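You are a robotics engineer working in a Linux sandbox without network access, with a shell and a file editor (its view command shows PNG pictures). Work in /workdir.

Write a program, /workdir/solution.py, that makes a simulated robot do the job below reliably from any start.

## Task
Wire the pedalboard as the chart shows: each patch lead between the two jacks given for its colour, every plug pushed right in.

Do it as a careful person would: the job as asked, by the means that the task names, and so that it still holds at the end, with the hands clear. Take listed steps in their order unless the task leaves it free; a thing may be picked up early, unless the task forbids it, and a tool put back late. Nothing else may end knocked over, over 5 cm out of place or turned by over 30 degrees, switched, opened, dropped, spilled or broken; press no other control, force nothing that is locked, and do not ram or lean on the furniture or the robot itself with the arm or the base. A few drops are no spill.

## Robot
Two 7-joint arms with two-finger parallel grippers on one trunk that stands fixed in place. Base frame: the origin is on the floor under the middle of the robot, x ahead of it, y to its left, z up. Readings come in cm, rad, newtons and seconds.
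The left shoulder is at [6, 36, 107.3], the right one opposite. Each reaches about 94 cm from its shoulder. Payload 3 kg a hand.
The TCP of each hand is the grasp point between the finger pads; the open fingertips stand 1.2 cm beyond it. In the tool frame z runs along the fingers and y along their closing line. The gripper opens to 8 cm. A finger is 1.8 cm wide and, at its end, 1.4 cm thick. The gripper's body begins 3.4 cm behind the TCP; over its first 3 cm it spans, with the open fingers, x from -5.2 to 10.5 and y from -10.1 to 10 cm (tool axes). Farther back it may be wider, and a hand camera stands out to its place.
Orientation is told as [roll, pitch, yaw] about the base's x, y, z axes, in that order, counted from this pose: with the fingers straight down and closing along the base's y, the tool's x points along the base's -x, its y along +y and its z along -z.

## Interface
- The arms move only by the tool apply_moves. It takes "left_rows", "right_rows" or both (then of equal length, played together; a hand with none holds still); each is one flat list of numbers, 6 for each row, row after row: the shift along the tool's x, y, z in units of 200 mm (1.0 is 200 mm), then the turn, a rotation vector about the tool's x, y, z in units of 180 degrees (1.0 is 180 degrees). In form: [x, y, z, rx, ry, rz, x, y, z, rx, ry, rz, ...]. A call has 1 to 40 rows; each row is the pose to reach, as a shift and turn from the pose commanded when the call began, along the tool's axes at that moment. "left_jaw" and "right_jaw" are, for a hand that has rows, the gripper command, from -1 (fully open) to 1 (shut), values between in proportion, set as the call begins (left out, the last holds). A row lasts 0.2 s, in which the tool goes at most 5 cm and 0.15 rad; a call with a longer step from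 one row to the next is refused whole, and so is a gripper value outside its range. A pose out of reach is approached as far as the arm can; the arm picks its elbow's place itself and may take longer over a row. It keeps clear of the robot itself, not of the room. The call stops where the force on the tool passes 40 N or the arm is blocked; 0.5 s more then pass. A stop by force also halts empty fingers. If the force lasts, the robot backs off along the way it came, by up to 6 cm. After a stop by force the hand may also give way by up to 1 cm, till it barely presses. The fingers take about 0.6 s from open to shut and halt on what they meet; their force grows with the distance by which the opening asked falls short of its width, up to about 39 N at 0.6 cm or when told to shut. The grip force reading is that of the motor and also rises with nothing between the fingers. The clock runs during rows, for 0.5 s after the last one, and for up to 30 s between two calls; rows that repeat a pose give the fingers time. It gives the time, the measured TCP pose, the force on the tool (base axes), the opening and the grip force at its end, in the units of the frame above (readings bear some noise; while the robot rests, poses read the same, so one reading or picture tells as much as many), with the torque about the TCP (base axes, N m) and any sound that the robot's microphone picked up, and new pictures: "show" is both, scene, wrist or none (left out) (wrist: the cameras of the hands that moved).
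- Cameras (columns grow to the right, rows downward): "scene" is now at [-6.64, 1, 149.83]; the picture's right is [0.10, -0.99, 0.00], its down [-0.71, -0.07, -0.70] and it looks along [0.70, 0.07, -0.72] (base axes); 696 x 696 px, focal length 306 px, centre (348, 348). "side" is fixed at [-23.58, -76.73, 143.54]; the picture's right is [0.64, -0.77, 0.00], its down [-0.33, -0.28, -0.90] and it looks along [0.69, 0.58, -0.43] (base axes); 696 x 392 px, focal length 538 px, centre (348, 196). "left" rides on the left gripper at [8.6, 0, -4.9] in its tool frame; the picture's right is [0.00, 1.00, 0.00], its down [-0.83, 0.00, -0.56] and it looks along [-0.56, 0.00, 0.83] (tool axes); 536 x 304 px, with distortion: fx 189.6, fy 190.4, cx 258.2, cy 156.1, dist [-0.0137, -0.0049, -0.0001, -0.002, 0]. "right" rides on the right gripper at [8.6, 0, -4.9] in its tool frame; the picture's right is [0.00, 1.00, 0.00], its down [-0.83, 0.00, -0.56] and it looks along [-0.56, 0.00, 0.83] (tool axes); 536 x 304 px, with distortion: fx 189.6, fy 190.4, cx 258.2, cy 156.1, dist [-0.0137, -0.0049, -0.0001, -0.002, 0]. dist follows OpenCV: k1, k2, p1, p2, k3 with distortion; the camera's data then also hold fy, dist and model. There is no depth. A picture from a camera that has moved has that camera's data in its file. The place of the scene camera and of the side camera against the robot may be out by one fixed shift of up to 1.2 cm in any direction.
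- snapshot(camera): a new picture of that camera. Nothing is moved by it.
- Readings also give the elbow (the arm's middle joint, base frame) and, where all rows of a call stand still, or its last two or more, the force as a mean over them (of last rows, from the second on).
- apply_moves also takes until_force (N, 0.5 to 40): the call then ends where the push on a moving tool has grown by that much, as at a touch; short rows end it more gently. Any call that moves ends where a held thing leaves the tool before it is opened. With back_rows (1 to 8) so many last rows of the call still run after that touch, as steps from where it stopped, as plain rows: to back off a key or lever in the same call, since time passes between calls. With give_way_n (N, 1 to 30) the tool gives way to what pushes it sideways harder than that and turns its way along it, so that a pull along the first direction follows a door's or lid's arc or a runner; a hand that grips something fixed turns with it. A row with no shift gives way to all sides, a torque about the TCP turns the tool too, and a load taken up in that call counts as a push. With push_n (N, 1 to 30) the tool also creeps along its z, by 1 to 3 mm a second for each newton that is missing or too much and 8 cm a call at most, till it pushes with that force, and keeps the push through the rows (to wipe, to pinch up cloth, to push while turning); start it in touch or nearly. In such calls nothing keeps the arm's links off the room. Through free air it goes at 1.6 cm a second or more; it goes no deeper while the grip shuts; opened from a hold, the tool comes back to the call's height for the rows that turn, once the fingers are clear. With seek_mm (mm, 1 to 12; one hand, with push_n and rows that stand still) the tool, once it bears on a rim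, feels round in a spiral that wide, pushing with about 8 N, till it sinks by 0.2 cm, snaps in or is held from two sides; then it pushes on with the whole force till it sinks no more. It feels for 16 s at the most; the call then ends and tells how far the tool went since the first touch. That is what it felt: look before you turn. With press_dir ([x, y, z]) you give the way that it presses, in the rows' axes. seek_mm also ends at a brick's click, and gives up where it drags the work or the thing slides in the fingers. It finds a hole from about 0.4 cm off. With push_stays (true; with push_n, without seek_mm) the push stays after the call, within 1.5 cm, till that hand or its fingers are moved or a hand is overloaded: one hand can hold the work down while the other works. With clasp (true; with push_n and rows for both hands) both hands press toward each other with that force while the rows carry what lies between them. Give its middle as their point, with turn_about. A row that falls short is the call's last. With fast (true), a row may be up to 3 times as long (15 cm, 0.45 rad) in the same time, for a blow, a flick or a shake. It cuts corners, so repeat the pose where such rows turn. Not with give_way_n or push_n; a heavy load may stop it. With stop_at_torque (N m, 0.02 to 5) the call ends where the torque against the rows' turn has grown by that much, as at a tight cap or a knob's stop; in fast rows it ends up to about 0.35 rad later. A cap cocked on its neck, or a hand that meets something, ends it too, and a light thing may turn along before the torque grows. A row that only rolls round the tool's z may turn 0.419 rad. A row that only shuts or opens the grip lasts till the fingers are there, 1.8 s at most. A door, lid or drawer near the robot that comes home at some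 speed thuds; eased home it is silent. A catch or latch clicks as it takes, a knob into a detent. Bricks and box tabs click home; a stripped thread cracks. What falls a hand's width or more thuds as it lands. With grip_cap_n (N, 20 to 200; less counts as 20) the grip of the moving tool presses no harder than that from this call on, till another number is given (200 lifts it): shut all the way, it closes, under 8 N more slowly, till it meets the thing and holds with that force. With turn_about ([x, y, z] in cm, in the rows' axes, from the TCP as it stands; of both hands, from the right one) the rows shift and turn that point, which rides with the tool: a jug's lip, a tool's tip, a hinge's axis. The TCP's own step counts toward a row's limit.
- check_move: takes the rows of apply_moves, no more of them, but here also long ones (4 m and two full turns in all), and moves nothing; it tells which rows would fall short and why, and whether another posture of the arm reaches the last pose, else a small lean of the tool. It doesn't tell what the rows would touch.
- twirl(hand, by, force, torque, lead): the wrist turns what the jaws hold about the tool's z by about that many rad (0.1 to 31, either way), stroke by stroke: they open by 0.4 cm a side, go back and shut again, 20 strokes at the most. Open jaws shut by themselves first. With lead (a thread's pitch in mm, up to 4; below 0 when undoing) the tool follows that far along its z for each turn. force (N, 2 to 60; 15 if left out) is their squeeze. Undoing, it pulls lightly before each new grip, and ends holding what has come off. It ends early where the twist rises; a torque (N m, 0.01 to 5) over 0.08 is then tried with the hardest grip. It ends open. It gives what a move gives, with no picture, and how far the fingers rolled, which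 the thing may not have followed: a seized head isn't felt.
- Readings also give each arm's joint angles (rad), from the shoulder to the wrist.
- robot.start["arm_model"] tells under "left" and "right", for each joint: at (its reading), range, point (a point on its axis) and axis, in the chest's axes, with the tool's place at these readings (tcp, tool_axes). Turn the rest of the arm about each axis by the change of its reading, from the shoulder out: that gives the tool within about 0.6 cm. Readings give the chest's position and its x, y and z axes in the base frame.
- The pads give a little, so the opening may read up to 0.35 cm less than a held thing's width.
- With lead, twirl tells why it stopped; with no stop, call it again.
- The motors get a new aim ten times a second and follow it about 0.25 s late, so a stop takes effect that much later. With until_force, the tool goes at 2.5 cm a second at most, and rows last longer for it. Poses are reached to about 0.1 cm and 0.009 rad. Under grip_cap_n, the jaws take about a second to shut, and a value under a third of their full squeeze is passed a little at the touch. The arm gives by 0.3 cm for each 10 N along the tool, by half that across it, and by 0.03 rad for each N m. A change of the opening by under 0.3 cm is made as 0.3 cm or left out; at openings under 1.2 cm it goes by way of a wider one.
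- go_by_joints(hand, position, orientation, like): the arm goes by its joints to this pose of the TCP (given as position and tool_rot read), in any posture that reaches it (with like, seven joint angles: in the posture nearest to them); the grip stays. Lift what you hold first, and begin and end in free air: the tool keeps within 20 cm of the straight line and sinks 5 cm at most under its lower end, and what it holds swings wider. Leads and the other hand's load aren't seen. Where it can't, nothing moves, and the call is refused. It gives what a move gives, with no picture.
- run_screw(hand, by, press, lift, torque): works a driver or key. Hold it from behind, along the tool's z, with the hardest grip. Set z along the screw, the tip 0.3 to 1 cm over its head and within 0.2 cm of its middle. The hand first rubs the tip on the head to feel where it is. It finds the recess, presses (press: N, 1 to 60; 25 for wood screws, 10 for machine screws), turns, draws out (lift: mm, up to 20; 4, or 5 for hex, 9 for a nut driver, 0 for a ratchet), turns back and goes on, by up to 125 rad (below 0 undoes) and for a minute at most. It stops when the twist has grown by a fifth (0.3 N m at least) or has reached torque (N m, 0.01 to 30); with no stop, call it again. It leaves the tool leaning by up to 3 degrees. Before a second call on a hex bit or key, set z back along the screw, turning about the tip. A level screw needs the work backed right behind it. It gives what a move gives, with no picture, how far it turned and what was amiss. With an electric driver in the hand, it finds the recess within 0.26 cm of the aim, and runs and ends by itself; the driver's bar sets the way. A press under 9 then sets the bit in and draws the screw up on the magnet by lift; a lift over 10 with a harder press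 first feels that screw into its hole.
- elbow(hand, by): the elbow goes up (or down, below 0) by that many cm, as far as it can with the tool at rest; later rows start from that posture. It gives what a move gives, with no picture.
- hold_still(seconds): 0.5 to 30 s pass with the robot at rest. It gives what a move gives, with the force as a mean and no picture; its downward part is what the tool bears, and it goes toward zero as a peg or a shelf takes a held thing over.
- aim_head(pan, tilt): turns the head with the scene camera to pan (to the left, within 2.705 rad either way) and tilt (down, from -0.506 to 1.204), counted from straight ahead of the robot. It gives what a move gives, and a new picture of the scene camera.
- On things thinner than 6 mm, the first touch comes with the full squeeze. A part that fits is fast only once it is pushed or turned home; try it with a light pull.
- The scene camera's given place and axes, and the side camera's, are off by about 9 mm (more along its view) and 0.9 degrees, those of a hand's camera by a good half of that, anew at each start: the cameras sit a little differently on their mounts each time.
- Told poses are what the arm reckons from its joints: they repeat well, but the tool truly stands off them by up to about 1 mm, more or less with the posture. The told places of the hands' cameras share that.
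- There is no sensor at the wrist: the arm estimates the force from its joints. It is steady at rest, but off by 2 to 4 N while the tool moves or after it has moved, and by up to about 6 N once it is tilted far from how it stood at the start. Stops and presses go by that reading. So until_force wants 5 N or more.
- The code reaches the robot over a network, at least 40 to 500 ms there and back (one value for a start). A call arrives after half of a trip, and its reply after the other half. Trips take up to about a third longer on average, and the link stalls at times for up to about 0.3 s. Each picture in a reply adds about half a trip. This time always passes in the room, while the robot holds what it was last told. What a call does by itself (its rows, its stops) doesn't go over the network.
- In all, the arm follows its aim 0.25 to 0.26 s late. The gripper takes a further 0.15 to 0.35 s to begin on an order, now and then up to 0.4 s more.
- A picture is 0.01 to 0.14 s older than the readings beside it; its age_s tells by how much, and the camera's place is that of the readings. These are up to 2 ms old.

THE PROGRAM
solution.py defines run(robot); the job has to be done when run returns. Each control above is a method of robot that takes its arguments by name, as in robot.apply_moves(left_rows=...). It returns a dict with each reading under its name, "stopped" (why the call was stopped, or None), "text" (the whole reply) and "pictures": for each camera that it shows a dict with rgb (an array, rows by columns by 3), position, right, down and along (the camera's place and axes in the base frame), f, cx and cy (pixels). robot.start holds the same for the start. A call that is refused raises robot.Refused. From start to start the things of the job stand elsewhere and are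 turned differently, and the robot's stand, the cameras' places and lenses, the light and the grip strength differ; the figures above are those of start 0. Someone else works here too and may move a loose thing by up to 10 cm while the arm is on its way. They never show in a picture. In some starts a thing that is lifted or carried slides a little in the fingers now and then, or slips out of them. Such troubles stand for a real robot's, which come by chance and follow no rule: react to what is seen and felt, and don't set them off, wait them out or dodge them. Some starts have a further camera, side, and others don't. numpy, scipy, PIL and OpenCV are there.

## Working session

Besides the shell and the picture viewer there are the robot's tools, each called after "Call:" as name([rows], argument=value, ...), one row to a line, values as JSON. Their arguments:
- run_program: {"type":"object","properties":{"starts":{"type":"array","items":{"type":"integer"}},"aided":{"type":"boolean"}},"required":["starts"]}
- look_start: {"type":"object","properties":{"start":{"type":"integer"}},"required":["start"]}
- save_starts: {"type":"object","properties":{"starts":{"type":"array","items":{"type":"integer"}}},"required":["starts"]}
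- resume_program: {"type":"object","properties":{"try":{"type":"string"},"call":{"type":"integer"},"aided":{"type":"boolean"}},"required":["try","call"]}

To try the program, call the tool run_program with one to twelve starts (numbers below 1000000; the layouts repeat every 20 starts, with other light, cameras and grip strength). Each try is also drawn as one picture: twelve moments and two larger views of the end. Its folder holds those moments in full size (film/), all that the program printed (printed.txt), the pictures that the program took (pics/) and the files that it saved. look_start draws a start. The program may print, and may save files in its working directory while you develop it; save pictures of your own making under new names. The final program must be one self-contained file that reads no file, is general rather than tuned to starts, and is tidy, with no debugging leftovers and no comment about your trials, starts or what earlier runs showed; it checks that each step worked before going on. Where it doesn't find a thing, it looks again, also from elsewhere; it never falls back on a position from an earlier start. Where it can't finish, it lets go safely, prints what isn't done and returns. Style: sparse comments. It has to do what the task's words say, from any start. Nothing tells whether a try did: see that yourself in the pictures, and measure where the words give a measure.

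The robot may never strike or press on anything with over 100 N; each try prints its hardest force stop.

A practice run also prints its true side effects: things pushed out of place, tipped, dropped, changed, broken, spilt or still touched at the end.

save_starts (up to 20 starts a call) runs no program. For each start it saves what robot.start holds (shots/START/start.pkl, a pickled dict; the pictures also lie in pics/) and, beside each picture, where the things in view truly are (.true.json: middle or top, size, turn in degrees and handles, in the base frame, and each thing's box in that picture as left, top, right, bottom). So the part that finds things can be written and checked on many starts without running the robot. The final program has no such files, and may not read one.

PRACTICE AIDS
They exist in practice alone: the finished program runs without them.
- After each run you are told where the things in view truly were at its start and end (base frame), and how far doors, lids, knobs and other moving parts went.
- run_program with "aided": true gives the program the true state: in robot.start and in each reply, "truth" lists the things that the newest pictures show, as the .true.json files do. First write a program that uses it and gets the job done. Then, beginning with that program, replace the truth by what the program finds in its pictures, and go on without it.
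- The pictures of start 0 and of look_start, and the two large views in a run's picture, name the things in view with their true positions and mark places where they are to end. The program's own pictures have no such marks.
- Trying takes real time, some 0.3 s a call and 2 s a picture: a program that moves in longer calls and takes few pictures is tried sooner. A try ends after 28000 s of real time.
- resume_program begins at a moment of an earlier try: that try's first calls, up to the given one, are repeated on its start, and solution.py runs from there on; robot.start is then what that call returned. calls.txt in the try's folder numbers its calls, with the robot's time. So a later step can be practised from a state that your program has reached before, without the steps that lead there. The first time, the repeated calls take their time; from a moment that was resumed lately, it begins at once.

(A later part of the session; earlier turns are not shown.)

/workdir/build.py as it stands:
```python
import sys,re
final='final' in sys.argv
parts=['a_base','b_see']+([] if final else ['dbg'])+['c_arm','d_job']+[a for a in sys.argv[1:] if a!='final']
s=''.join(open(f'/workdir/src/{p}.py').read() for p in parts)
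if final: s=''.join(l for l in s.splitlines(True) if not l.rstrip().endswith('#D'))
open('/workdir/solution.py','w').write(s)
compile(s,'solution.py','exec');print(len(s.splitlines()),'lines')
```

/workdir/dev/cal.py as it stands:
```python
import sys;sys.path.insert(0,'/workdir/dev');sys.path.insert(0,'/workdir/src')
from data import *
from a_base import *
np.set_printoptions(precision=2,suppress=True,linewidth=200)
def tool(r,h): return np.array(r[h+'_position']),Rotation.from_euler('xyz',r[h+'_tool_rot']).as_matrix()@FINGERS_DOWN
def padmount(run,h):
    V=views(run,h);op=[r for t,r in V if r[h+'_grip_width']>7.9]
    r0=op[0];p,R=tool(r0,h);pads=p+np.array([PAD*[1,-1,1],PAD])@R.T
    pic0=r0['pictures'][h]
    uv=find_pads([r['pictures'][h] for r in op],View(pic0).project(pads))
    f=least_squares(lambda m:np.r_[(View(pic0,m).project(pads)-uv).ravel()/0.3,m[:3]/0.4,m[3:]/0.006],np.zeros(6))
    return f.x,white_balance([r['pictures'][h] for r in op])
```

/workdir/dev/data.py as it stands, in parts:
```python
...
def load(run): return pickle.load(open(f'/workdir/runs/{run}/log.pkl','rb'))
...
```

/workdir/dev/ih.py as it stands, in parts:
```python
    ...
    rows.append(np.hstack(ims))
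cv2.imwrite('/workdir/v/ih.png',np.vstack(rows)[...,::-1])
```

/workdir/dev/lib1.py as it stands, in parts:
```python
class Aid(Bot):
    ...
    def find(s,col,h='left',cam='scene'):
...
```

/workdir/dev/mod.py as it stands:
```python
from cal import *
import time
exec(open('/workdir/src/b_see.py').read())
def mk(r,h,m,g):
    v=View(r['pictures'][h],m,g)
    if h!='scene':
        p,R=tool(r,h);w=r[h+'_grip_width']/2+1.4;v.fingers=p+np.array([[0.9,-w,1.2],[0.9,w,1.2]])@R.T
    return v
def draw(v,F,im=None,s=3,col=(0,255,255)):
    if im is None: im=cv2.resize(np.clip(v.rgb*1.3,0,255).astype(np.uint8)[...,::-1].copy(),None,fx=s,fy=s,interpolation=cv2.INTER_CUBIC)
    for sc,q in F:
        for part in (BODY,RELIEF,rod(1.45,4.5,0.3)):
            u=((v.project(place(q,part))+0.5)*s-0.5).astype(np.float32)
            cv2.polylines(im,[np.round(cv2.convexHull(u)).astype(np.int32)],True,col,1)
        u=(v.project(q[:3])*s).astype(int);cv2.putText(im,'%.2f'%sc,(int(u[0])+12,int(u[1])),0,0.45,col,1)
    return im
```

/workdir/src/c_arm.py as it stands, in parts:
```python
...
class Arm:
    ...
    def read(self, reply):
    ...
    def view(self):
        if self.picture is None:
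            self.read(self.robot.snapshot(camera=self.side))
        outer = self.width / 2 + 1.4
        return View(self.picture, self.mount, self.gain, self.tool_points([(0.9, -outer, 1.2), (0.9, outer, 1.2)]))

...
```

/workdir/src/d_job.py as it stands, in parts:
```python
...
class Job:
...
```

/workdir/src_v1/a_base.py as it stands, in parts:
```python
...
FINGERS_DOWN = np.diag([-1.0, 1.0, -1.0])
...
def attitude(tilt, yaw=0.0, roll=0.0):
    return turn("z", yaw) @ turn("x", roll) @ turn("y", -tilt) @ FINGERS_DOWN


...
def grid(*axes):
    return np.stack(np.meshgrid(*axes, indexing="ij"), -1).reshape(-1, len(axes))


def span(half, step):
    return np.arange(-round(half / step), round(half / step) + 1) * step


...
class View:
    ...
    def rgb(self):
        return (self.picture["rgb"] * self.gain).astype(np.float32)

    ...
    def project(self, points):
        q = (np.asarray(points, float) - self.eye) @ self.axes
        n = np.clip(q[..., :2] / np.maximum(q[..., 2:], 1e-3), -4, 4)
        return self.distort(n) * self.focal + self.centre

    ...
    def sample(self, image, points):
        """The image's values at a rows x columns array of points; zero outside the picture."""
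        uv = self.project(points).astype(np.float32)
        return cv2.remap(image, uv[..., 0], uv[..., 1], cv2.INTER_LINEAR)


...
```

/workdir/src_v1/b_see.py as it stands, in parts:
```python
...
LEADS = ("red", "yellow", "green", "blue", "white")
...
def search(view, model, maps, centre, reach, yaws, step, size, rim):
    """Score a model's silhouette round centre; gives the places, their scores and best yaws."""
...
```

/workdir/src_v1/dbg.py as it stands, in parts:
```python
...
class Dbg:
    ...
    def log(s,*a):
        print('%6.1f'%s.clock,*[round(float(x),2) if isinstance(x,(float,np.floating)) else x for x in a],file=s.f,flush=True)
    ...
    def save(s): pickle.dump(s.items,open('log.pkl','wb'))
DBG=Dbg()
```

```bash
cd /workdir && cat > dev/land.py <<'E'
import sys,re,glob,numpy as np,pickle,ast
def nums(s): return [float(x) for x in re.findall(r'-?\d+\.?\d*(?:e-?\d+)?',s)]
names={'y':'yellow','r':'red','g':'green','b':'blue','w':'white'}
for d in sorted(glob.glob(f'/workdir/runs/{sys.argv[1]}*')):
    P=pickle.load(open(d+'/log.pkl','rb'));cur=None
    for l in open(d+'/log.txt'):
        w=l.split()
        if w[1]=='survey': ped=np.array(nums(l[l.index('['):l.index(']')]))
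        if w[1]=='PLAN': col=w[2];rest=l[l.index(']')+1:].split();k=int(rest[0]);lane=float(rest[1]);ok=rest[2]=='True';arm=w[3][0]
        if w[1]=='.' and w[2].startswith('swing'): hand=np.array(nums(l[l.index('['):l.index(']')]))
        if w[1]=='hang' and ok:
            T=[t for t in ast.literal_eval(l[l.index('['):]) if t[0]==col[0] and t[1][2]<100]
            if not T: continue
            jy=9.5*(2-k//2)+(-1.8 if k%2 else 1.8)
            B=np.array(T[0][1]);cur=f'{d.split("start")[1]:>2} {col[0]} {arm} dy{jy-lane:4.0f} hangB({B[0]-ped[0]:.1f},{B[1]-ped[1]-lane:.1f},{B[2]:.1f},t{T[0][2]})'
        m=re.search(r'pic(\d+)',l)
        if cur and m and w[1]=='.':
            tag,side,_,_,r=P[int(m.group(1))]
            T=[t for t in r['truth'] if t['name']==col+' jack plug' and t['centre'][2]<79]
            if T:
                t=T[0];yaw=t.get('turn',t.get('turn_deg',t.get('yaw')));cur+=f' {tag[:4]}({t["centre"][0]-ped[0]:.0f},{t["centre"][1]-ped[1]-lane:.0f},{(yaw+270)%360-180:.0f})' if tag[:4] in('face','shif') else ''
            if tag.startswith('shift') or tag.startswith('table'): print(cur);cur=None
E
python3 -c "
import pickle
P=pickle.load(open('/workdir/runs/023_start0/log.pkl','rb'));print(P[16][4]['truth'][1])"; python3 dev/land.py 023
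```

```text
{'name': 'red jack plug', 'centre': [73.7, -15.8, 76.6], 'size': [1.4, 1.4, 6.7], 'yaw': -90.0, 'tilt': 90, 'foot_top_z': [75.9, 77.3]}
 0 y l dy  12 hangB(-5.4,-3.6,83.8,t6) face(-6,3,-46) shif(-6,3,-48)
 0 r l dy  12 hangB(-7.7,0.3,84.2,t3) face(-12,-2,-60) shif(-11,-2,-52)
 0 w r dy  10 hangB(-10.4,0.2,84.2,t7) face(-5,-1,-43) shif(-5,-2,-55)
 0 g r dy  13 hangB(-9.4,0.4,83.9,t5) face(-4,1,-45) shif(-5,1,-46)
 0 b r dy  17 hangB(-0.1,0.2,84.1,t12) face(-10,1,117) face(-10,3,116) face(-11,2,-70) shif(-12,2,-85)
10 y l dy  12 hangB(-7.6,0.3,83.7,t3) face(-6,2,-33) shif(-6,2,-32)
10 r l dy  12 hangB(-10.3,6.2,83.8,t4) face(-9,2,-62)
11 y l dy  12 hangB(-6.3,-1.2,83.6,t2) face(-9,-2,-65) shif(-10,-3,-64)
11 w r dy -12 hangB(-5.8,-5.8,83.4,t4) face(-4,-3,32) shif(-3,-4,34)
11 g r dy  13 hangB(-0.1,2.9,83.8,t10) face(-5,3,159) shif(-6,1,-42)
11 b r dy  18 hangB(-5.6,1.3,84.2,t3) face(-11,1,112) shif(-12,1,-86)
16 r l dy -12 hangB(-5.6,0.9,84.1,t2) face(-11,-4,44) shif(-11,-4,38)
16 w l dy  16 hangB(-1.2,0.5,83.1,t7) face(-5,2,-31)
16 w l dy  16 hangB(-6.9,1.4,83.7,t5) face(-7,1,127) shif(-8,0,-66)
16 g r dy  13 hangB(-4.9,1.4,83.5,t4) face(-7,2,-51)
16 g r dy  13 hangB(-0.4,2.2,83.5,t12) face(-7,2,-24)
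16 b r dy  12 hangB(-3.6,0.7,83.9,t6) face(-4,1,-35)
17 y l dy  12 hangB(-0.5,-1.7,83.6,t3) face(-9,1,-48) shif(-9,1,-35)
17 r l dy  12 hangB(-6.1,3.0,84.0,t4) face(-6,3,-31) shif(-6,3,-29)
17 w r dy  12 hangB(-7.1,0.6,83.3,t0) face(-10,2,-47) shif(-9,2,-35)
17 g r dy  13 hangB(-2.6,1.9,83.4,t8) face(-8,1,-58) shif(-8,1,-59)
18 y l dy  12 hangB(-2.7,-1.4,83.4,t7) face(-5,1,-52) shif(-6,0,-56)
18 w r dy -12 hangB(-5.5,1.3,83.2,t3) face(-8,-0,33) shif(-8,-1,31)
18 g r dy  13 hangB(-2.2,2.1,83.4,t8) face(-11,1,-72) shif(-12,1,-81)
18 b r dy  18 hangB(-8.3,-0.0,84.4,t3) face(-7,2,135) shif(-7,2,-62)
19 y l dy  12 hangB(-2.0,2.1,83.6,t9) face(-6,0,-49) shif(-6,0,-50)
19 r r dy  12 hangB(-8.2,-1.0,84.4,t3) face(-5,2,-47) shif(-5,1,-53)
19 w r dy  12 hangB(-7.8,0.4,83.5,t2) face(-8,1,-58) shif(-8,0,-71)
19 g r dy  13 hangB(-2.7,2.5,83.6,t9) face(-8,1,-58) shif(-8,1,-59)
19 b r dy  17 hangB(-4.0,-0.9,84.1,t5) face(-4,0,-42) shif(-4,0,-43)
 2 y l dy  12 hangB(-1.1,2.1,83.7,t12) face(-5,1,-42) shif(-5,0,-54)
 2 r l dy  12 hangB(-9.3,-1.1,84.5,t6) face(-8,0,-45) shif(-8,0,-42)
 2 w l dy  12 hangB(-4.3,-5.2,84.0,t9) face(-7,-3,-42) shif(-7,-3,-43)
 2 g r dy  13 hangB(-7.2,0.3,83.5,t2) face(-10,1,-63)
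 2 b r dy  12 hangB(-8.0,-0.3,84.4,t3) face(-9,0,-52)
 2 b r dy  14 hangB(0.8,3.8,84.2,t14) face(-2,3,-129)
 2 b r dy  14 hangB(-3.5,-2.5,84.1,t5) face(-10,-1,-63)
 2 b r dy  14 hangB(-6.1,0.6,84.3,t3) face(-8,-0,-44)
 3 y l dy  12 hangB(-2.9,6.6,84.4,t14) face(-6,3,-46) shif(-6,3,-48)
 3 w l dy  12 hangB(-0.7,-1.8,82.9,t5) face(-4,-0,-20)
 3 w l dy  12 hangB(-10.1,-1.5,84.1,t8) face(-4,1,-26) shif(-4,1,-29)
 3 g r dy  13 hangB(-4.2,1.6,83.5,t6) face(-6,2,-52) shif(-7,2,-65)
 3 b r dy  17 hangB(-9.2,0.6,84.5,t5) face(-10,-0,-36)
 3 b r dy  17 hangB(-1.3,-0.8,84.1,t9) face(-5,-1,-27)
 4 y l dy  12 hangB(-3.5,2.1,83.4,t7) face(-7,1,-56) shif(-7,1,-56)
 4 r r dy  12 hangB(-2.0,-1.5,83.7,t9) face(-6,-1,-63) shif(-7,-1,-61)
 4 w r dy  12 hangB(-5.4,-2.8,83.3,t5) face(-12,-1,-72) shif(-14,-1,-92)
 4 g r dy  13 hangB(-7.9,0.5,83.6,t3) face(-11,1,-68) shif(-12,1,-85)
 4 b r dy  17 hangB(-9.7,-0.1,84.6,t5) face(-11,1,-59) shif(-11,1,-57)
 8 y l dy  12 hangB(-7.4,1.6,83.6,t4) face(-7,-2,-39) shif(-7,-2,-39)
 8 r l dy  12 hangB(-0.6,-0.7,83.6,t11) face(-11,-0,-42) shif(-10,-0,-46)
 8 w r dy  12 hangB(-7.3,0.8,83.3,t2) face(-5,-1,-49) shif(-6,-1,-49)
 8 g r dy  13 hangB(-3.2,2.5,83.7,t8) face(-9,0,-61) shif(-10,0,-69)
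 8 b r dy  16 hangB(-0.0,-0.8,84.3,t12) face(-10,1,-56) shif(-10,1,-54)
 9 w l dy  12 hangB(-7.8,1.5,83.9,t3) face(-10,1,-59) shif(-11,1,-72)
 9 b l dy -12 hangB(-5.8,0.9,84.3,t3) face(-5,-1,26) shif(-4,-2,28)
```

```bash
cd /workdir && cat > src/x2.py <<'E'

def run(robot):
    import time
    job = Job(robot)
    arm = job.arms[0]
    def rpy(a): return Rotation.from_matrix(a @ FINGERS_DOWN).as_euler("xyz").tolist()
    def gj(p, a, like=None):
        t=DBG.clock
        if like is None:
            w=np.array(p)-21*a[:,2]-arm.shoulder; h=-np.arctan2(w[1],w[0])
            like=[h,0.2,0,2.2,0,0.5,h+np.arctan2(a[1,1]*0-a[0,1],a[1,1])]
        try: r=robot.go_by_joints(hand="left",position=list(map(float,p)),orientation=rpy(a),like=[float(x) for x in like])
        except robot.Refused as e: print('refused',p,e);return
        arm.read(r);print(p,'dt %.1f'%(DBG.clock-t),'err',np.round(arm.position-p,2),np.round(r['left_joint angles'],2),np.round(r['left_elbow']),r['stopped'])
        return r
    r=gj((42,52,108),attitude(0));print(r['text'][:700])
    gj((72,0,92),attitude(15))
    gj((70,0,104),attitude(55))
    gj((74,0,117),attitude(55))
    gj((67,33,123),attitude(55))
    gj((67,33,118),attitude(55))
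    gj((60,33,110),attitude(45))
    gj((56,33,102),attitude(30))
    gj((56,35,95),attitude(15))
    gj((61,48,92),attitude(15))
    gj((61,48,92),attitude(15))
    gj((61,48,92),attitude(15),[2,-0.4,-2.3,2.3,-0.7,0.37,0.27])
    rows=[np.r_[(np.array(p)-arm.position)@arm.axes/20,0,0,0] for p in [(63,30,92),(65,10,92),(68,-2,92),(70,-10,92)]]
    c=robot.check_move(left_rows=np.ravel(rows).tolist());print({k:v for k,v in c.items() if k!='pictures'})
    gj((61,48,92),attitude(15))
    gj((55,10,92),attitude(15,-60))
    gj((55,10,92),attitude(15,60))
    gj((50,30,92),attitude(15,0))
    gj((84,5,92),attitude(15,0))
    gj((95,5,92),attitude(15,0))
    gj((42,52,108),attitude(0))
E
python3 build.py x2
```

```text
1097 lines
```

Call:
run_program(starts=[3], aided=true)

```text
start 3: the program ran to its end; ended at 49 s after 20 calls; force stops 0; side effects: none; picture: runs/024_start3/film.png
truly, at the start (base frame, cm): red patch lead middle [61.7, -12.5, 76.2]; red jack plug middle [73.7, -10.8, 76.6], turned -90.0 degrees; red jack plug middle [73.7, -14.2, 76.6], turned -90.0 degrees; yellow patch lead middle [61.7, 1.9, 76.2]; yellow jack plug middle [73.7, 3.6, 76.6], turned -90.0 degrees; yellow jack plug middle [73.7, 0.2, 76.6], turned -90.0 degrees; blue patch lead middle [61.7, -26.9, 76.2]; blue jack plug middle [73.7, -25.2, 76.6], turned -90.0 degrees; blue jack plug middle [73.7, -28.6, 76.6], turned -90.0 degrees; green patch lead middle [61.7, -5.3, 76.2]; green jack plug middle [73.7, -3.6, 76.6], turned -90.0 degrees; green jack plug middle [73.7, -7.0, 76.6], turned -90.0 degrees; white patch lead middle [61.7, -19.7, 76.2]; white jack plug middle [73.7, -18.0, 76.6], turned -90.0 degrees; white jack plug middle [73.7, -21.4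, 76.6], turned -90.0 degrees; pedalboard middle [72.8, 33.0, 80.1], turned -90.0 degrees
truly, at the end (base frame, cm): red patch lead middle [61.7, -12.5, 76.2]; red jack plug middle [73.7, -10.8, 76.6], turned -90.0 degrees; red jack plug middle [73.7, -14.2, 76.6], turned -90.0 degrees; yellow patch lead middle [61.7, 1.9, 76.2]; yellow jack plug middle [73.7, 3.6, 76.6], turned -90.0 degrees; yellow jack plug middle [73.7, 0.2, 76.6], turned -90.0 degrees; blue patch lead middle [61.7, -26.9, 76.2]; blue jack plug middle [73.7, -25.2, 76.6], turned -90.0 degrees; blue jack plug middle [73.7, -28.6, 76.6], turned -90.0 degrees; green patch lead middle [61.7, -5.3, 76.2]; green jack plug middle [73.7, -3.6, 76.6], turned -90.0 degrees; green jack plug middle [73.7, -7.0, 76.6], turned -90.0 degrees; white patch lead middle [61.7, -19.7, 76.2]; white jack plug middle [73.7, -18.0, 76.6], turned -90.0 degrees; white jack plug middle [73.7, -21.4, 76.6], turned -90.0 degrees; lead board middle [65.3, -12.5, 75.4], turned -90.0 degrees
54.4, 3.6, 76.1]], 'top_z': 76.6}, {'name': 'yellow jack plug', 'centre': [73.7, 3.6, 76.6], 'size': [1.4, 1.4, 6.7], 'yaw': -90.0, 'tilt': 90, 'foot_top_z': [75.9, 77.3]}, {'name': 'yellow jack plug', 'centre': [73.7, 0.2, 76.6], 'size': [1.4, 1.4, 6.7], 'yaw': -90.0, 'tilt': 90, 'foot_top_z': [75.9, 77.3]}, {'name': 'blue patch lead', 'centre': [61.7, -26.9, 76.2], 'corners': [[70.6, -28.7, 76.6], [70.6, -25.2, 76.6], [55.0, -25.1, 76.1], [54.4, -28.7, 76.1]], 'top_z': 76.6}, {'name': 'blue jack plug', 'centre': [73.7, -25.2, 76.6], 'size': [1.4, 1.4, 6.7], 'yaw': -90.0, 'tilt': 90, 'foot_top_z': [75.9, 77.3]}, {'name': 'blue jack plug', 'centre': [73.7, -28.6, 76.6], 'size': [1.4, 1.4, 6.7], 'yaw': -90.0, 'tilt': 90, 'foot_top_z': [75.9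, 77.3]}, {'name': 'green patch lead', 'centre': [61.7, -5.3, 76.2], 'corners': [[54.0, -6.6, 76.1], [70.6, -7.0, 76.6], [70.6, -3.6, 76.6], [53.8, -3.9, 76.1]], 'top_z': 76.6}, {'name': 'green jack plug', 'centre': [73.7, -3.6, 76.6], 'size': [1.4, 1.4, 6.7], 'yaw': -90.0, 'tilt': 90, 'foot_top_z': [75.9, 77.3]}, {'name': 'green jack plug', 'centre': [73.7, -7.0, 76.6], 'size': [1.4, 1.4, 6.7], 'yaw': -90.0, 'tilt': 90, 'foot_top_z': [75.9, 77.3]}, {'name': 'white patch lead', 'centre': [61.7, -19.7, 76.2], 'corners': [[54.0, -21.0, 76.1], [70.6, -21.4, 76.6], [70.6, -18.0, 76.6], [53.8, -18.3, 76.1]], 'top_z': 76.6}, {'name': 'white jack plug', 'centre': [73.7, -18.0, 76.6], 'size': [1.4, 1.4, 6.7], 'yaw': -90.0, 'tilt': 90, 'foot_top_z': [75.9, 77.3]}, {'name': 'white jack plug', 'centre': [73.7, -21.4, 76.6], 'size': [1.4, 1.4, 6.7], 'yaw': -90.0, 'tilt': 90, 'foot_top_z': [75.9, 77.3]}, {'name': 'pedalboard', 'centre': [72.8, 33.0, 80.1], 'size': [48.0, 11.6, 8.5], 'yaw': -90.0, 'tilt': 0, 'foot_top_z': [75.9, 84.4]}]}
(61, 48, 92) dt 4.5 err [ 0.02 -0.04 -0.01] [-0.24  0.19  0.03  2.35  0.14  0.35 -0.34] [ 20.  39. 137.] None
(55, 10, 92) dt 2.5 err [0.01 0.18 0.01] [ 0.23  0.18  0.25  2.35  0.25  0.41 -0.8 ] [ 19.  31. 137.] None
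(55, 10, 92) dt 5.1 err [0.02 0.05 0.01] [ 0.76  0.24 -0.22  2.18 -0.31  0.75  1.82] [ 18.  27. 136.] None
(50, 30, 92) dt 2.9 err [-0.01  0.   -0.03] [ 0.31 -0.1  -0.2   2.74 -0.21  0.24  0.3 ] [ 11.  36. 140.] None
(84, 5, 92) dt 3.9 err [ 0.03 -0.04 -0.02] [ 0.44  1.06 -0.09  0.86 -0.04  0.98  0.42] [ 35.  23. 115.] None
refused (95, 5, 92) it found no way there; nothing moved
(42, 52, 108) dt 3.7 err [-0.01  0.03  0.04] [-0.42 -0.48 -0.    2.53 -0.    1.09 -0.41] [ -1.  33. 139.] None
```

```bash
cd /workdir && cut -c1-900 runs/024_start3/printed.txt | head -24
```

```text
(42, 52, 108) dt 2.5 err [ 0.08 -0.1   0.03] [-0.41 -0.48 -0.    2.53 -0.    1.09 -0.42] [ -1.  33. 139.] None
clock: 2.5
left_position: [42.08, 51.9, 108.03]
left_tool_rot: [0.0, -0.002, -0.004]
left_wrist_force: [-0.1, -0.3, 0.5]
left_moment: [-0.04, 0.02, 0.04]
left_grip_width: 7.99
left_gripper_force: 0.1
left_joint angles: [-0.41, -0.48, -0.005, 2.532, -0.002, 1.087, -0.417]
left_elbow: [-0.71, 33.11, 139.09]
right_position: [45.51, -25.66, 105.4]
right_tool_rot: [0.0, 0.0, 0.0]
right_wrist_force: [0.5, 1.3, -0.3]
right_moment: [-0.14, -0.01, -0.01]
right_grip_width: 7.99
right_gripper_force: 0.0
right_joint angles: [0.119, -0.408, 0.131, 2.538, 0.061, 1.009, 0.206]
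right_elbow: [0.89, -35.5, 139.6]
chest position: [-0.0, -0.01, 107.29]
chest axes: [[1.0, 0.0, 0.0], [0.0, 1.0, 0.0], [0.0, 0.0, 1
(72, 0, 92) dt 3.5 err [ 0.    0.01 -0.04] [ 0.7   0.7  -0.23  1.53  0.02  0.71  0.53] [ 27.  20. 126.] None
(70, 0, 104) dt 2.1 err [-0.01  0.02  0.01] [ 1.34  0.58 -0.97  1.9  -0.83  0.09  1.46] [ 17.  17. 131.] None
(74, 0, 117) dt 1.6 err [0.05 0.05 0.02] [ 1.06  0.4  -0.66  1.68 -0.65  0.35  1.08] [ 19.  22. 134.] None
(67, 33, 123) dt 2.4 err [0.01 0.04 0.04] [ 0.17 -0.2  -0.16  2.29 -0.36  0.1   0.34] [  8.  37. 140.] None
```

```bash
cd /workdir && cut -c1-700 runs/024_start3/printed.txt | sed -n 25,33p; python3 - <<'E'
import re
s=open('/workdir/runs/024_start3/printed.txt').read()
i=s.find("{'");print(re.sub(r"\[\{'name.*","",s[i:i+2500]))
E
```

```text
(67, 33, 118) dt 2.0 err [0.06 0.07 0.03] [-0.44 -0.16  0.52  2.37  0.26 -0.04 -0.16] [ 10.  33. 140.] None
(60, 33, 110) dt 1.2 err [ 0.05 -0.04 -0.01] [-0.35 -0.26  0.48  2.59  0.44  0.   -0.27] [  6.  32. 140.] None
(56, 33, 102) dt 2.2 err [-0.03 -0.01 -0.02] [ 0.35 -0.22 -0.34  2.65 -0.39  0.19  0.35] [  8.  38. 140.] None
(56, 35, 95) dt 1.4 err [0.08 0.03 0.08] [ 0.08 -0.04 -0.06  2.55 -0.    0.36  0.02] [ 13.  36. 139.] None
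(61, 48, 92) dt 2.1 err [ 0.03 -0.08  0.02] [-0.25  0.19  0.04  2.35  0.13  0.35 -0.33] [ 20.  39. 137.] None
(61, 48, 92) dt 0.9 err [ 0.03 -0.07  0.03] [-0.25  0.19  0.04  2.35  0.13  0.35 -0.33] [ 20.  39. 137.] None
(61, 48, 92) dt 4.5 err [-0.02 -0.06 -0.03] [ 1.85 -0.39 -2.12  2.32 -0.61  0.43  0.2 ] [ 17.  49. 135.] None
{'stopped': None, 'text': 'left hand would fall short: row 4 (row 4: joint 1 at its end (1 is at the shoulder); short by 6.1 cm and 0.0 rad; another posture of the arm reaches the last pose)', 'left hand would fall short': 'row 4 (row 4: joint 1 at its end (1 is at the shoulder); short by 6.1 cm and 0.0 rad; another posture of the arm reaches the last pose)', 'truth': [{'name': 'red patch lead', 'centre': [61.7, -12.5, 76.2], 'corners': [[70.6, -14.2, 76.6], [70.6, -10.8, 76.6], [54.7, -10.3, 76.1], [54.7, -13.9, 76.1]], 'top_z': 76.6}, {'name': 'red jack plug', 'centre': [73.7, -10.8, 76.6], 'size': [1.4, 1.4, 6.7], 'yaw': -90.0, 'tilt': 90, 'foot_top_z': [75.9, 77.3]}, {'name': 'red jack p
(61, 48, 92) dt 4.5 err [ 0.02 -0.04 -0.01] [-0.24  0.19  0.03  2.35  0.14  0.35 -0.34] [ 20.  39. 137.] None
{'stopped': None, 'text': 'left hand would fall short: row 4 (row 4: joint 1 at its end (1 is at the shoulder); short by 6.1 cm and 0.0 rad; another posture of the arm reaches the last pose)', 'left hand would fall short': 'row 4 (row 4: joint 1 at its end (1 is at the shoulder); short by 6.1 cm and 0.0 rad; another posture of the arm reaches the last pose)', 'truth': 
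```

```bash
cd /workdir && cat > dev/ihdata.py <<'E'
from mod import *
import glob,sys,pickle
def collect(pref):
    out=[]
    for d in sorted(glob.glob(f'/workdir/runs/{pref}*')):
        P=pickle.load(open(d+'/log.pkl','rb'))
        for i,(tag,side,m,g,r) in enumerate(P):
            if not 1.1<r[side+'_grip_width']<1.45 or 'truth' not in r: continue
            p,R=tool(r,side);F=R@attitude(15).T
            T=sorted([t for t in r['truth'] if 'plug' in t['name']],key=lambda t:np.linalg.norm(np.array(t['centre'])-p))
            if not T or np.linalg.norm(np.array(T[0]['centre'])-p)>3: continue
            t=T[0];c=(np.array(t['centre'])-p)@F
            hand=np.degrees(np.arcsin(F[2,0]))
            pitch=t['tilt']-90-hand
            if abs(hand)>5: continue
            rr={k:r[k] for k in r if k not in('truth','pictures')};rr['pictures']={side:r['pictures'][side]}
            out.append(dict(run=d.split('/')[-1],i=i,tag=tag[:4],side=side,m=m,g=g,r=rr,colour=t['name'].split()[0],c=c,pitch=pitch,p=p,F=F))
    return out
if __name__=='__main__':
    D=sum([collect(p) for p in sys.argv[1:]],[]);pickle.dump(D,open('/workdir/dev/ih.pkl','wb'));print(len(D))
E
cd dev && python3 ihdata.py 022 023 && cat > ihv.py <<'E'
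from mod import *
import pickle,sys
D=pickle.load(open('ih.pkl','rb'))
rng=np.random.default_rng(int(sys.argv[1]));rows=[]
for col in LEADS:
    ims=[]
    for tag in ('grip','grip','face','face','face','inse','inse','inse'):
        S=[d for d in D if d['colour']==col and d['tag']==tag];d=S[rng.integers(len(S))]
        v=mk(d['r'],d['side'],d['m'],d['g']);u0=v.project(d['p']+d['F']@np.array([0.25,0,-0.8]))
        x0,y0=int(u0[0])-30,int(u0[1])-36;s=4
        im=cv2.resize(np.clip(v.rgb[y0:y0+64,x0:x0+60]*1.3,0,255).astype(np.uint8),None,fx=s,fy=s,interpolation=cv2.INTER_CUBIC)
        cv2.putText(im,'%s %.0f'%(tag,d['pitch']),(2,12),0,0.45,(0,255,255))
        ims.append(im)
    rows.append(np.hstack(ims))
cv2.imwrite('/workdir/v/ih.png',np.vstack(rows)[...,::-1])
E
python3 ihv.py 0
```

```text
317
```

View /workdir/v/ih.png

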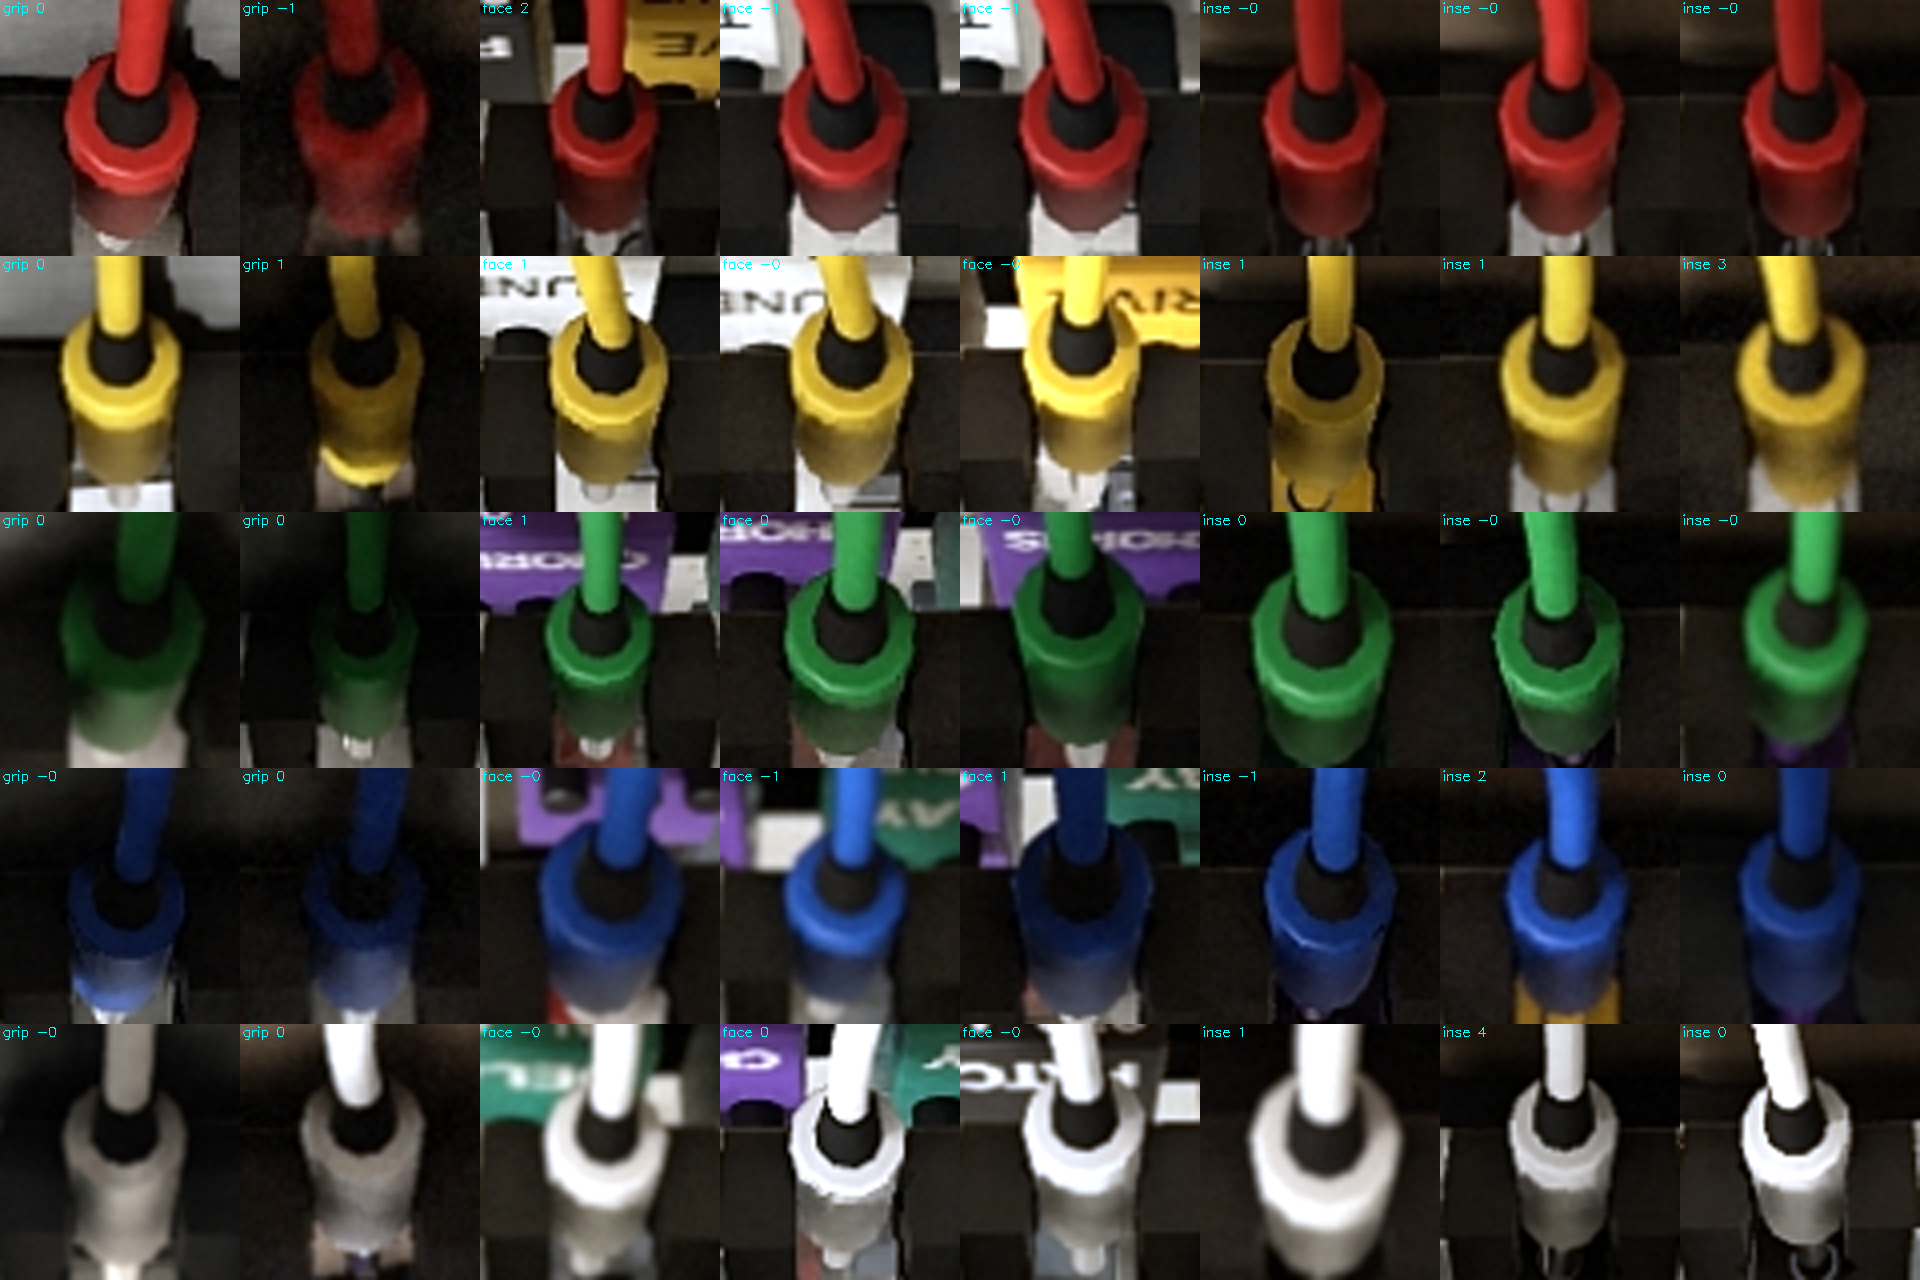

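```bash
cd /workdir/dev && cat > ihf.py <<'E'
from mod import *
import pickle,sys
D=pickle.load(open('ih.pkl','rb'))
def edge(view,image,origin,frame,centres,radius,angles,w=0.05):
    a=np.radians(angles);out=np.c_[0*a,np.sin(a),np.cos(a)]
    inner,outer=(view.sample(image,origin+(centres[:,None]+(radius+s)*out)@frame.T) for s in (-w,w))
    return np.linalg.norm(inner-outer,axis=-1).mean(1)
def fit(v,p,F,R1=0.42,R2=0.7,R3=0.68,show=False):
    im=np.sqrt(v.rgb+4)
    C=grid(-1.2+span(0.9,0.05),span(0.06,0.03),-0.8+span(0.5,0.02))
    s=edge(v,im,p,F,C,R1,span(75,12.5))+edge(v,im,p,F,C,R2,np.r_[110+span(37.5,12.5),-110+span(37.5,12.5)])
    rear=C[s.argmax()]
    pitch=span(22,0.5);t=np.radians(pitch)
    Cf=rear+2.9*np.c_[np.cos(t),0*t,np.sin(t)]
    sf=edge(v,im,p,F,Cf,R3,span(55,11),0.06)
    k=(sf*np.exp(-(pitch/40)**2)).argmax()
    return rear,pitch[k],s.max(),sf[k]
if __name__=='__main__':
  for R1,R2,R3 in ((0.42,0.7,0.68),(0.39,0.7,0.68),(0.45,0.7,0.68),(0.42,0.67,0.68)):
    E=[]
    for d in D:
        v=mk(d['r'],d['side'],d['m'],d['g']);rear,pitch,s1,s2=fit(v,d['p'],d['F'],R1,R2,R3)
        t=np.radians(d['pitch']);tr=d['c']-2.55*np.array([np.cos(t),0,np.sin(t)])
        tipe=rear[2]+5.95*np.sin(np.radians(pitch))-(tr[2]+5.95*np.sin(t))
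        E.append([*(rear-tr),pitch-d['pitch'],tipe,s1,s2])
    E=np.array(E);med=np.median(E,0);print(R1,R2,R3,'med',med.round(2),'mad',(1.48*np.median(abs(E-med),0)).round(2),'n>3deg',(abs(E[:,3]-med[3])>3).sum(),'n>.3 ax',(abs(E[:,0]-med[0])>.3).sum())
    if R1==0.42 and R2==0.7: E0=E-np.r_[med[:5],0,0]
  for tag in ('grip','face','inse'):
    for col in LEADS:
        k=[i for i,d in enumerate(D) if d['tag']==tag and d['colour']==col];e=E0[k];print(tag,col,len(k),np.median(e,0).round(2),e.std(0)[:5].round(2),(abs(e[:,3])>3).sum())
E
python3 ihf.py
```

```text
0.42 0.7 0.68 med [ 0.35 -0.   -0.05  1.01  0.04 10.98  4.64] mad [0.16 0.05 0.09 1.8  0.24 5.15 1.45] n>3deg 137 n>.3 ax 32
0.39 0.7 0.68 med [ 0.22 -0.    0.03 -0.1   0.01 11.4   4.64] mad [0.12 0.05 0.07 1.65 0.24 5.53 1.48] n>3deg 139 n>.3 ax 18
0.45 0.7 0.68 med [ 0.48  0.   -0.14  2.05  0.05 10.31  4.63] mad [0.17 0.06 0.1  2.11 0.26 4.66 1.47] n>3deg 142 n>.3 ax 55
0.42 0.67 0.68 med [ 0.08  0.    0.05  0.4   0.06 10.83  4.67] mad [0.15 0.06 0.08 2.03 0.24 5.   1.44] n>3deg 141 n>.3 ax 42
grip red 22 [-0.03  0.01  0.03  0.11  0.05  6.89  3.91] [0.36 0.07 0.07 7.72 0.8 ] 9
grip yellow 30 [-0.03 -0.01 -0.01 -0.31 -0.03 11.75  4.78] [0.11 0.06 0.06 9.47 0.98] 10
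grip green 19 [-0.09  0.01  0.06 10.56  1.05  5.49  5.16] [0.24 0.06 0.16 8.29 0.88] 11
grip blue 22 [-0.14  0.02  0.07  1.09  0.16  4.65  5.02] [0.43 0.07 0.13 9.83 0.99] 11
grip white 26 [-0.03  0.02  0.02  0.04 -0.03 15.27  6.08] [ 0.13  0.06  0.06 14.32  1.45] 15
face red 15 [ 0.17 -0.03 -0.08 -0.11 -0.09  9.36  4.82] [0.19 0.05 0.09 1.72 0.21] 2
face yellow 25 [ 0.18 -0.01 -0.09  0.27 -0.08 14.4   4.04] [0.16 0.04 0.07 9.81 1.  ] 14
face green 19 [ 0.11 -0.03 -0.03 -0.5  -0.09  9.89  4.63] [0.26 0.06 0.11 8.08 0.83] 5
face blue 22 [ 0.15  0.01 -0.06  0.09 -0.01  8.28  4.48] [0.31 0.05 0.12 7.36 0.77] 7
face white 22 [ -0.01   0.     0.02 -15.11  -1.63  19.09   6.  ] [ 0.21  0.06  0.08 11.56  1.18] 20
inse red 14 [-0.01  0.01 -0.01  0.24  0.01  9.28  4.73] [0.07 0.06 0.07 3.53 0.35] 3
inse yellow 25 [-0.    0.02 -0.01  6.5   0.67 15.85  4.07] [0.09 0.04 0.06 8.11 0.84] 20
inse green 16 [ 0.02 -0.02  0.02 -0.11  0.04  9.9   3.77] [0.13 0.06 0.06 7.1  0.75] 5
inse blue 14 [-0.02  0.01  0.05 -0.01  0.04  8.9   4.01] [0.09 0.08 0.05 1.25 0.14] 1
inse white 22 [-0.05 -0.02  0.03 -0.11 -0.   22.61  7.39] [0.11 0.05 0.08 8.46 0.85] 4
```

```bash
cd /workdir/dev && cat > ihf2.py <<'E'
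from mod import *
import pickle,sys
D=pickle.load(open('ih.pkl','rb'))
def edge(view,image,origin,frame,centres,radius,angles,w=0.05):
    a=np.radians(angles);out=np.c_[0*a,np.sin(a),np.cos(a)]
    inner,outer=(view.sample(image,origin+(centres[:,None]+(radius+s)*out)@frame.T) for s in (-w,w))
    return inner-outer
def rearfit(v,im,p,F,R1,R2,ch):
    C=grid(-1.2+span(0.9,0.05),span(0.06,0.03),-0.8+span(0.5,0.02))
    s=np.linalg.norm(np.minimum(edge(v,im,p,F,C,R1,span(75,12.5)),0),axis=-1).mean(1)+np.linalg.norm(np.maximum(edge(v,im,p,F,C+(ch,0,0),R2,np.r_[100+span(37.5,12.5),-100+span(37.5,12.5)]),0),axis=-1).mean(1)
    return C[s.argmax()],s.max()
def front(v,im,p,F,rear,R3,angs,pen,lo=-10):
    pitch=np.arange(lo,22,0.5);t=np.radians(pitch)
    Cf=rear+2.9*np.c_[np.cos(t),0*t,np.sin(t)]
    e=edge(v,im,p,F,Cf,R3,angs,0.06)
    n=len(angs)//2
    e=np.linalg.norm(e[:,:n].mean(1),axis=-1)+np.linalg.norm(e[:,n:].mean(1),axis=-1)
    before=np.r_[np.zeros(8),np.maximum.accumulate(e)[:-8]]
    s=e-pen*np.maximum(before,e[:8].min())
    return pitch[s.argmax()],s.max()
if __name__=='__main__':
  V=[mk(d['r'],d['side'],d['m'],d['g']) for d in D];I=[np.sqrt(v.rgb+4) for v in V]
  TR=np.array([d['c']-2.55*np.array([np.cos(np.radians(d['pitch'])),0,np.sin(np.radians(d['pitch']))]) for d in D]);PT=np.array([d['pitch'] for d in D])
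  for R1,R2,ch in ((0.39,0.7,0.2),(0.38,0.7,0.3),(0.39,0.68,0.1),(0.38,0.68,0.2)):
    RR=np.array([rearfit(v,im,d['p'],d['F'],R1,R2,ch)[0] for v,im,d in zip(V,I,D)]);E=RR-TR
    med=np.median(E,0);print(R1,R2,ch,med.round(2),(1.48*np.median(abs(E-med),0)).round(3),(abs(E-med)>(0.3,0.2,0.2)).sum(0))
  np.save('rr.npy',RR)
  for R3,angs,pen in ((0.68,np.r_[-60:-15:8,20:65:8],1.0),(0.68,np.r_[-60:-15:8,20:65:8],2.0),(0.68,span(55,10),1.5),(0.68,np.r_[-45:-5:6,9:50:6],1.5)):
    P=np.array([front(v,im,d['p'],d['F'],r,R3,angs,pen)[0] for v,im,d,r in zip(V,I,D,RR)]);E=P-PT;med=np.median(E)
    print(R3,len(angs),pen,med.round(2),(1.48*np.median(abs(E-med))).round(2),[(t,sum(abs(e-med)>3 for e,d in zip(E,D) if d['tag']==t),sum(d['tag']==t for d in D)) for t in ('grip','face','inse')])
E
python3 ihf2.py
```

```text
0.39 0.7 0.2 [-0.11  0.    0.13] [0.14 0.06 0.06] [15  0  4]
0.38 0.7 0.3 [-0.24  0.    0.18] [0.16 0.05 0.07] [27  0  5]
0.39 0.68 0.1 [-0.21  0.    0.17] [0.12 0.06 0.06] [21  0  7]
0.38 0.68 0.2 [-0.35  0.    0.22] [0.14 0.06 0.06] [15  1  7]
0.68 12 1.0 -1.87 1.82 [('grip', np.int64(62), 119), ('face', np.int64(38), 103), ('inse', np.int64(20), 91)]
0.68 12 2.0 -2.49 2.96 [('grip', np.int64(56), 119), ('face', np.int64(48), 103), ('inse', np.int64(26), 91)]
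0.68 13 1.5 -1.95 2.01 [('grip', np.int64(56), 119), ('face', np.int64(42), 103), ('inse', np.int64(22), 91)]
0.68 14 1.5 -1.93 1.56 [('grip', np.int64(60), 119), ('face', np.int64(37), 103), ('inse', np.int64(21), 91)]
```

```bash
cd /workdir/dev && cat > ihv2.py <<'E'
from ihf2 import *
V=[mk(d['r'],d['side'],d['m'],d['g']) for d in D]
ims=[]
for v,d in zip(V,D):
    if d['tag']!='inse': continue
    im=np.sqrt(v.rgb+4);rear,_=rearfit(v,im,d['p'],d['F'],0.41,0.7,0.1);p,s=front(v,im,d['p'],d['F'],rear,0.68,np.r_[-45:-5:6,9:50:6],1.5)
    if abs(p-d['pitch'])<3.5 and len(ims)%5: continue
    u0=v.project(d['p']+d['F']@np.array([0.25,0,-0.8]));x0,y0=int(u0[0])-24,int(u0[1])-28;s=6
    I=cv2.resize(np.clip(v.rgb[y0:y0+62,x0:x0+48]*1.3,0,255).astype(np.uint8),None,fx=s,fy=s,interpolation=cv2.INTER_CUBIC)
    def circ(c,r,col,an):
        a=np.radians(an);P=d['p']+(c+r*np.c_[0*a,np.sin(a),np.cos(a)])@d['F'].T
        for u in (v.project(P)-(x0,y0)+0.5)*s: cv2.circle(I,(int(u[0]),int(u[1])),1,col,-1)
    t=np.radians(d['pitch']);ax=np.array([np.cos(t),0,np.sin(t)]);tr=d['c']-2.55*ax
    circ(rear,0.7,(255,0,255),np.arange(0,360,15));circ(rear,0.41,(255,0,255),np.arange(-90,91,15))
    circ(tr+2.9*ax,0.7,(0,255,255),np.arange(-90,91,15))
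    circ(rear+2.9*np.array([np.cos(np.radians(p)),0,np.sin(np.radians(p))]),0.68,(255,0,255),np.arange(-60,61,15))
    cv2.putText(I,'%.0f est %.0f'%(d['pitch'],p),(2,12),0,0.45,(0,255,255));ims.append(I)
ims=ims[:21]
while len(ims)%7: ims.append(ims[0]*0)
cv2.imwrite('/workdir/v/ih.png',np.vstack([np.hstack(ims[i:i+7]) for i in range(0,len(ims),7)])[...,::-1])
E
python3 ihv2.py
```

```text
(no output)
```

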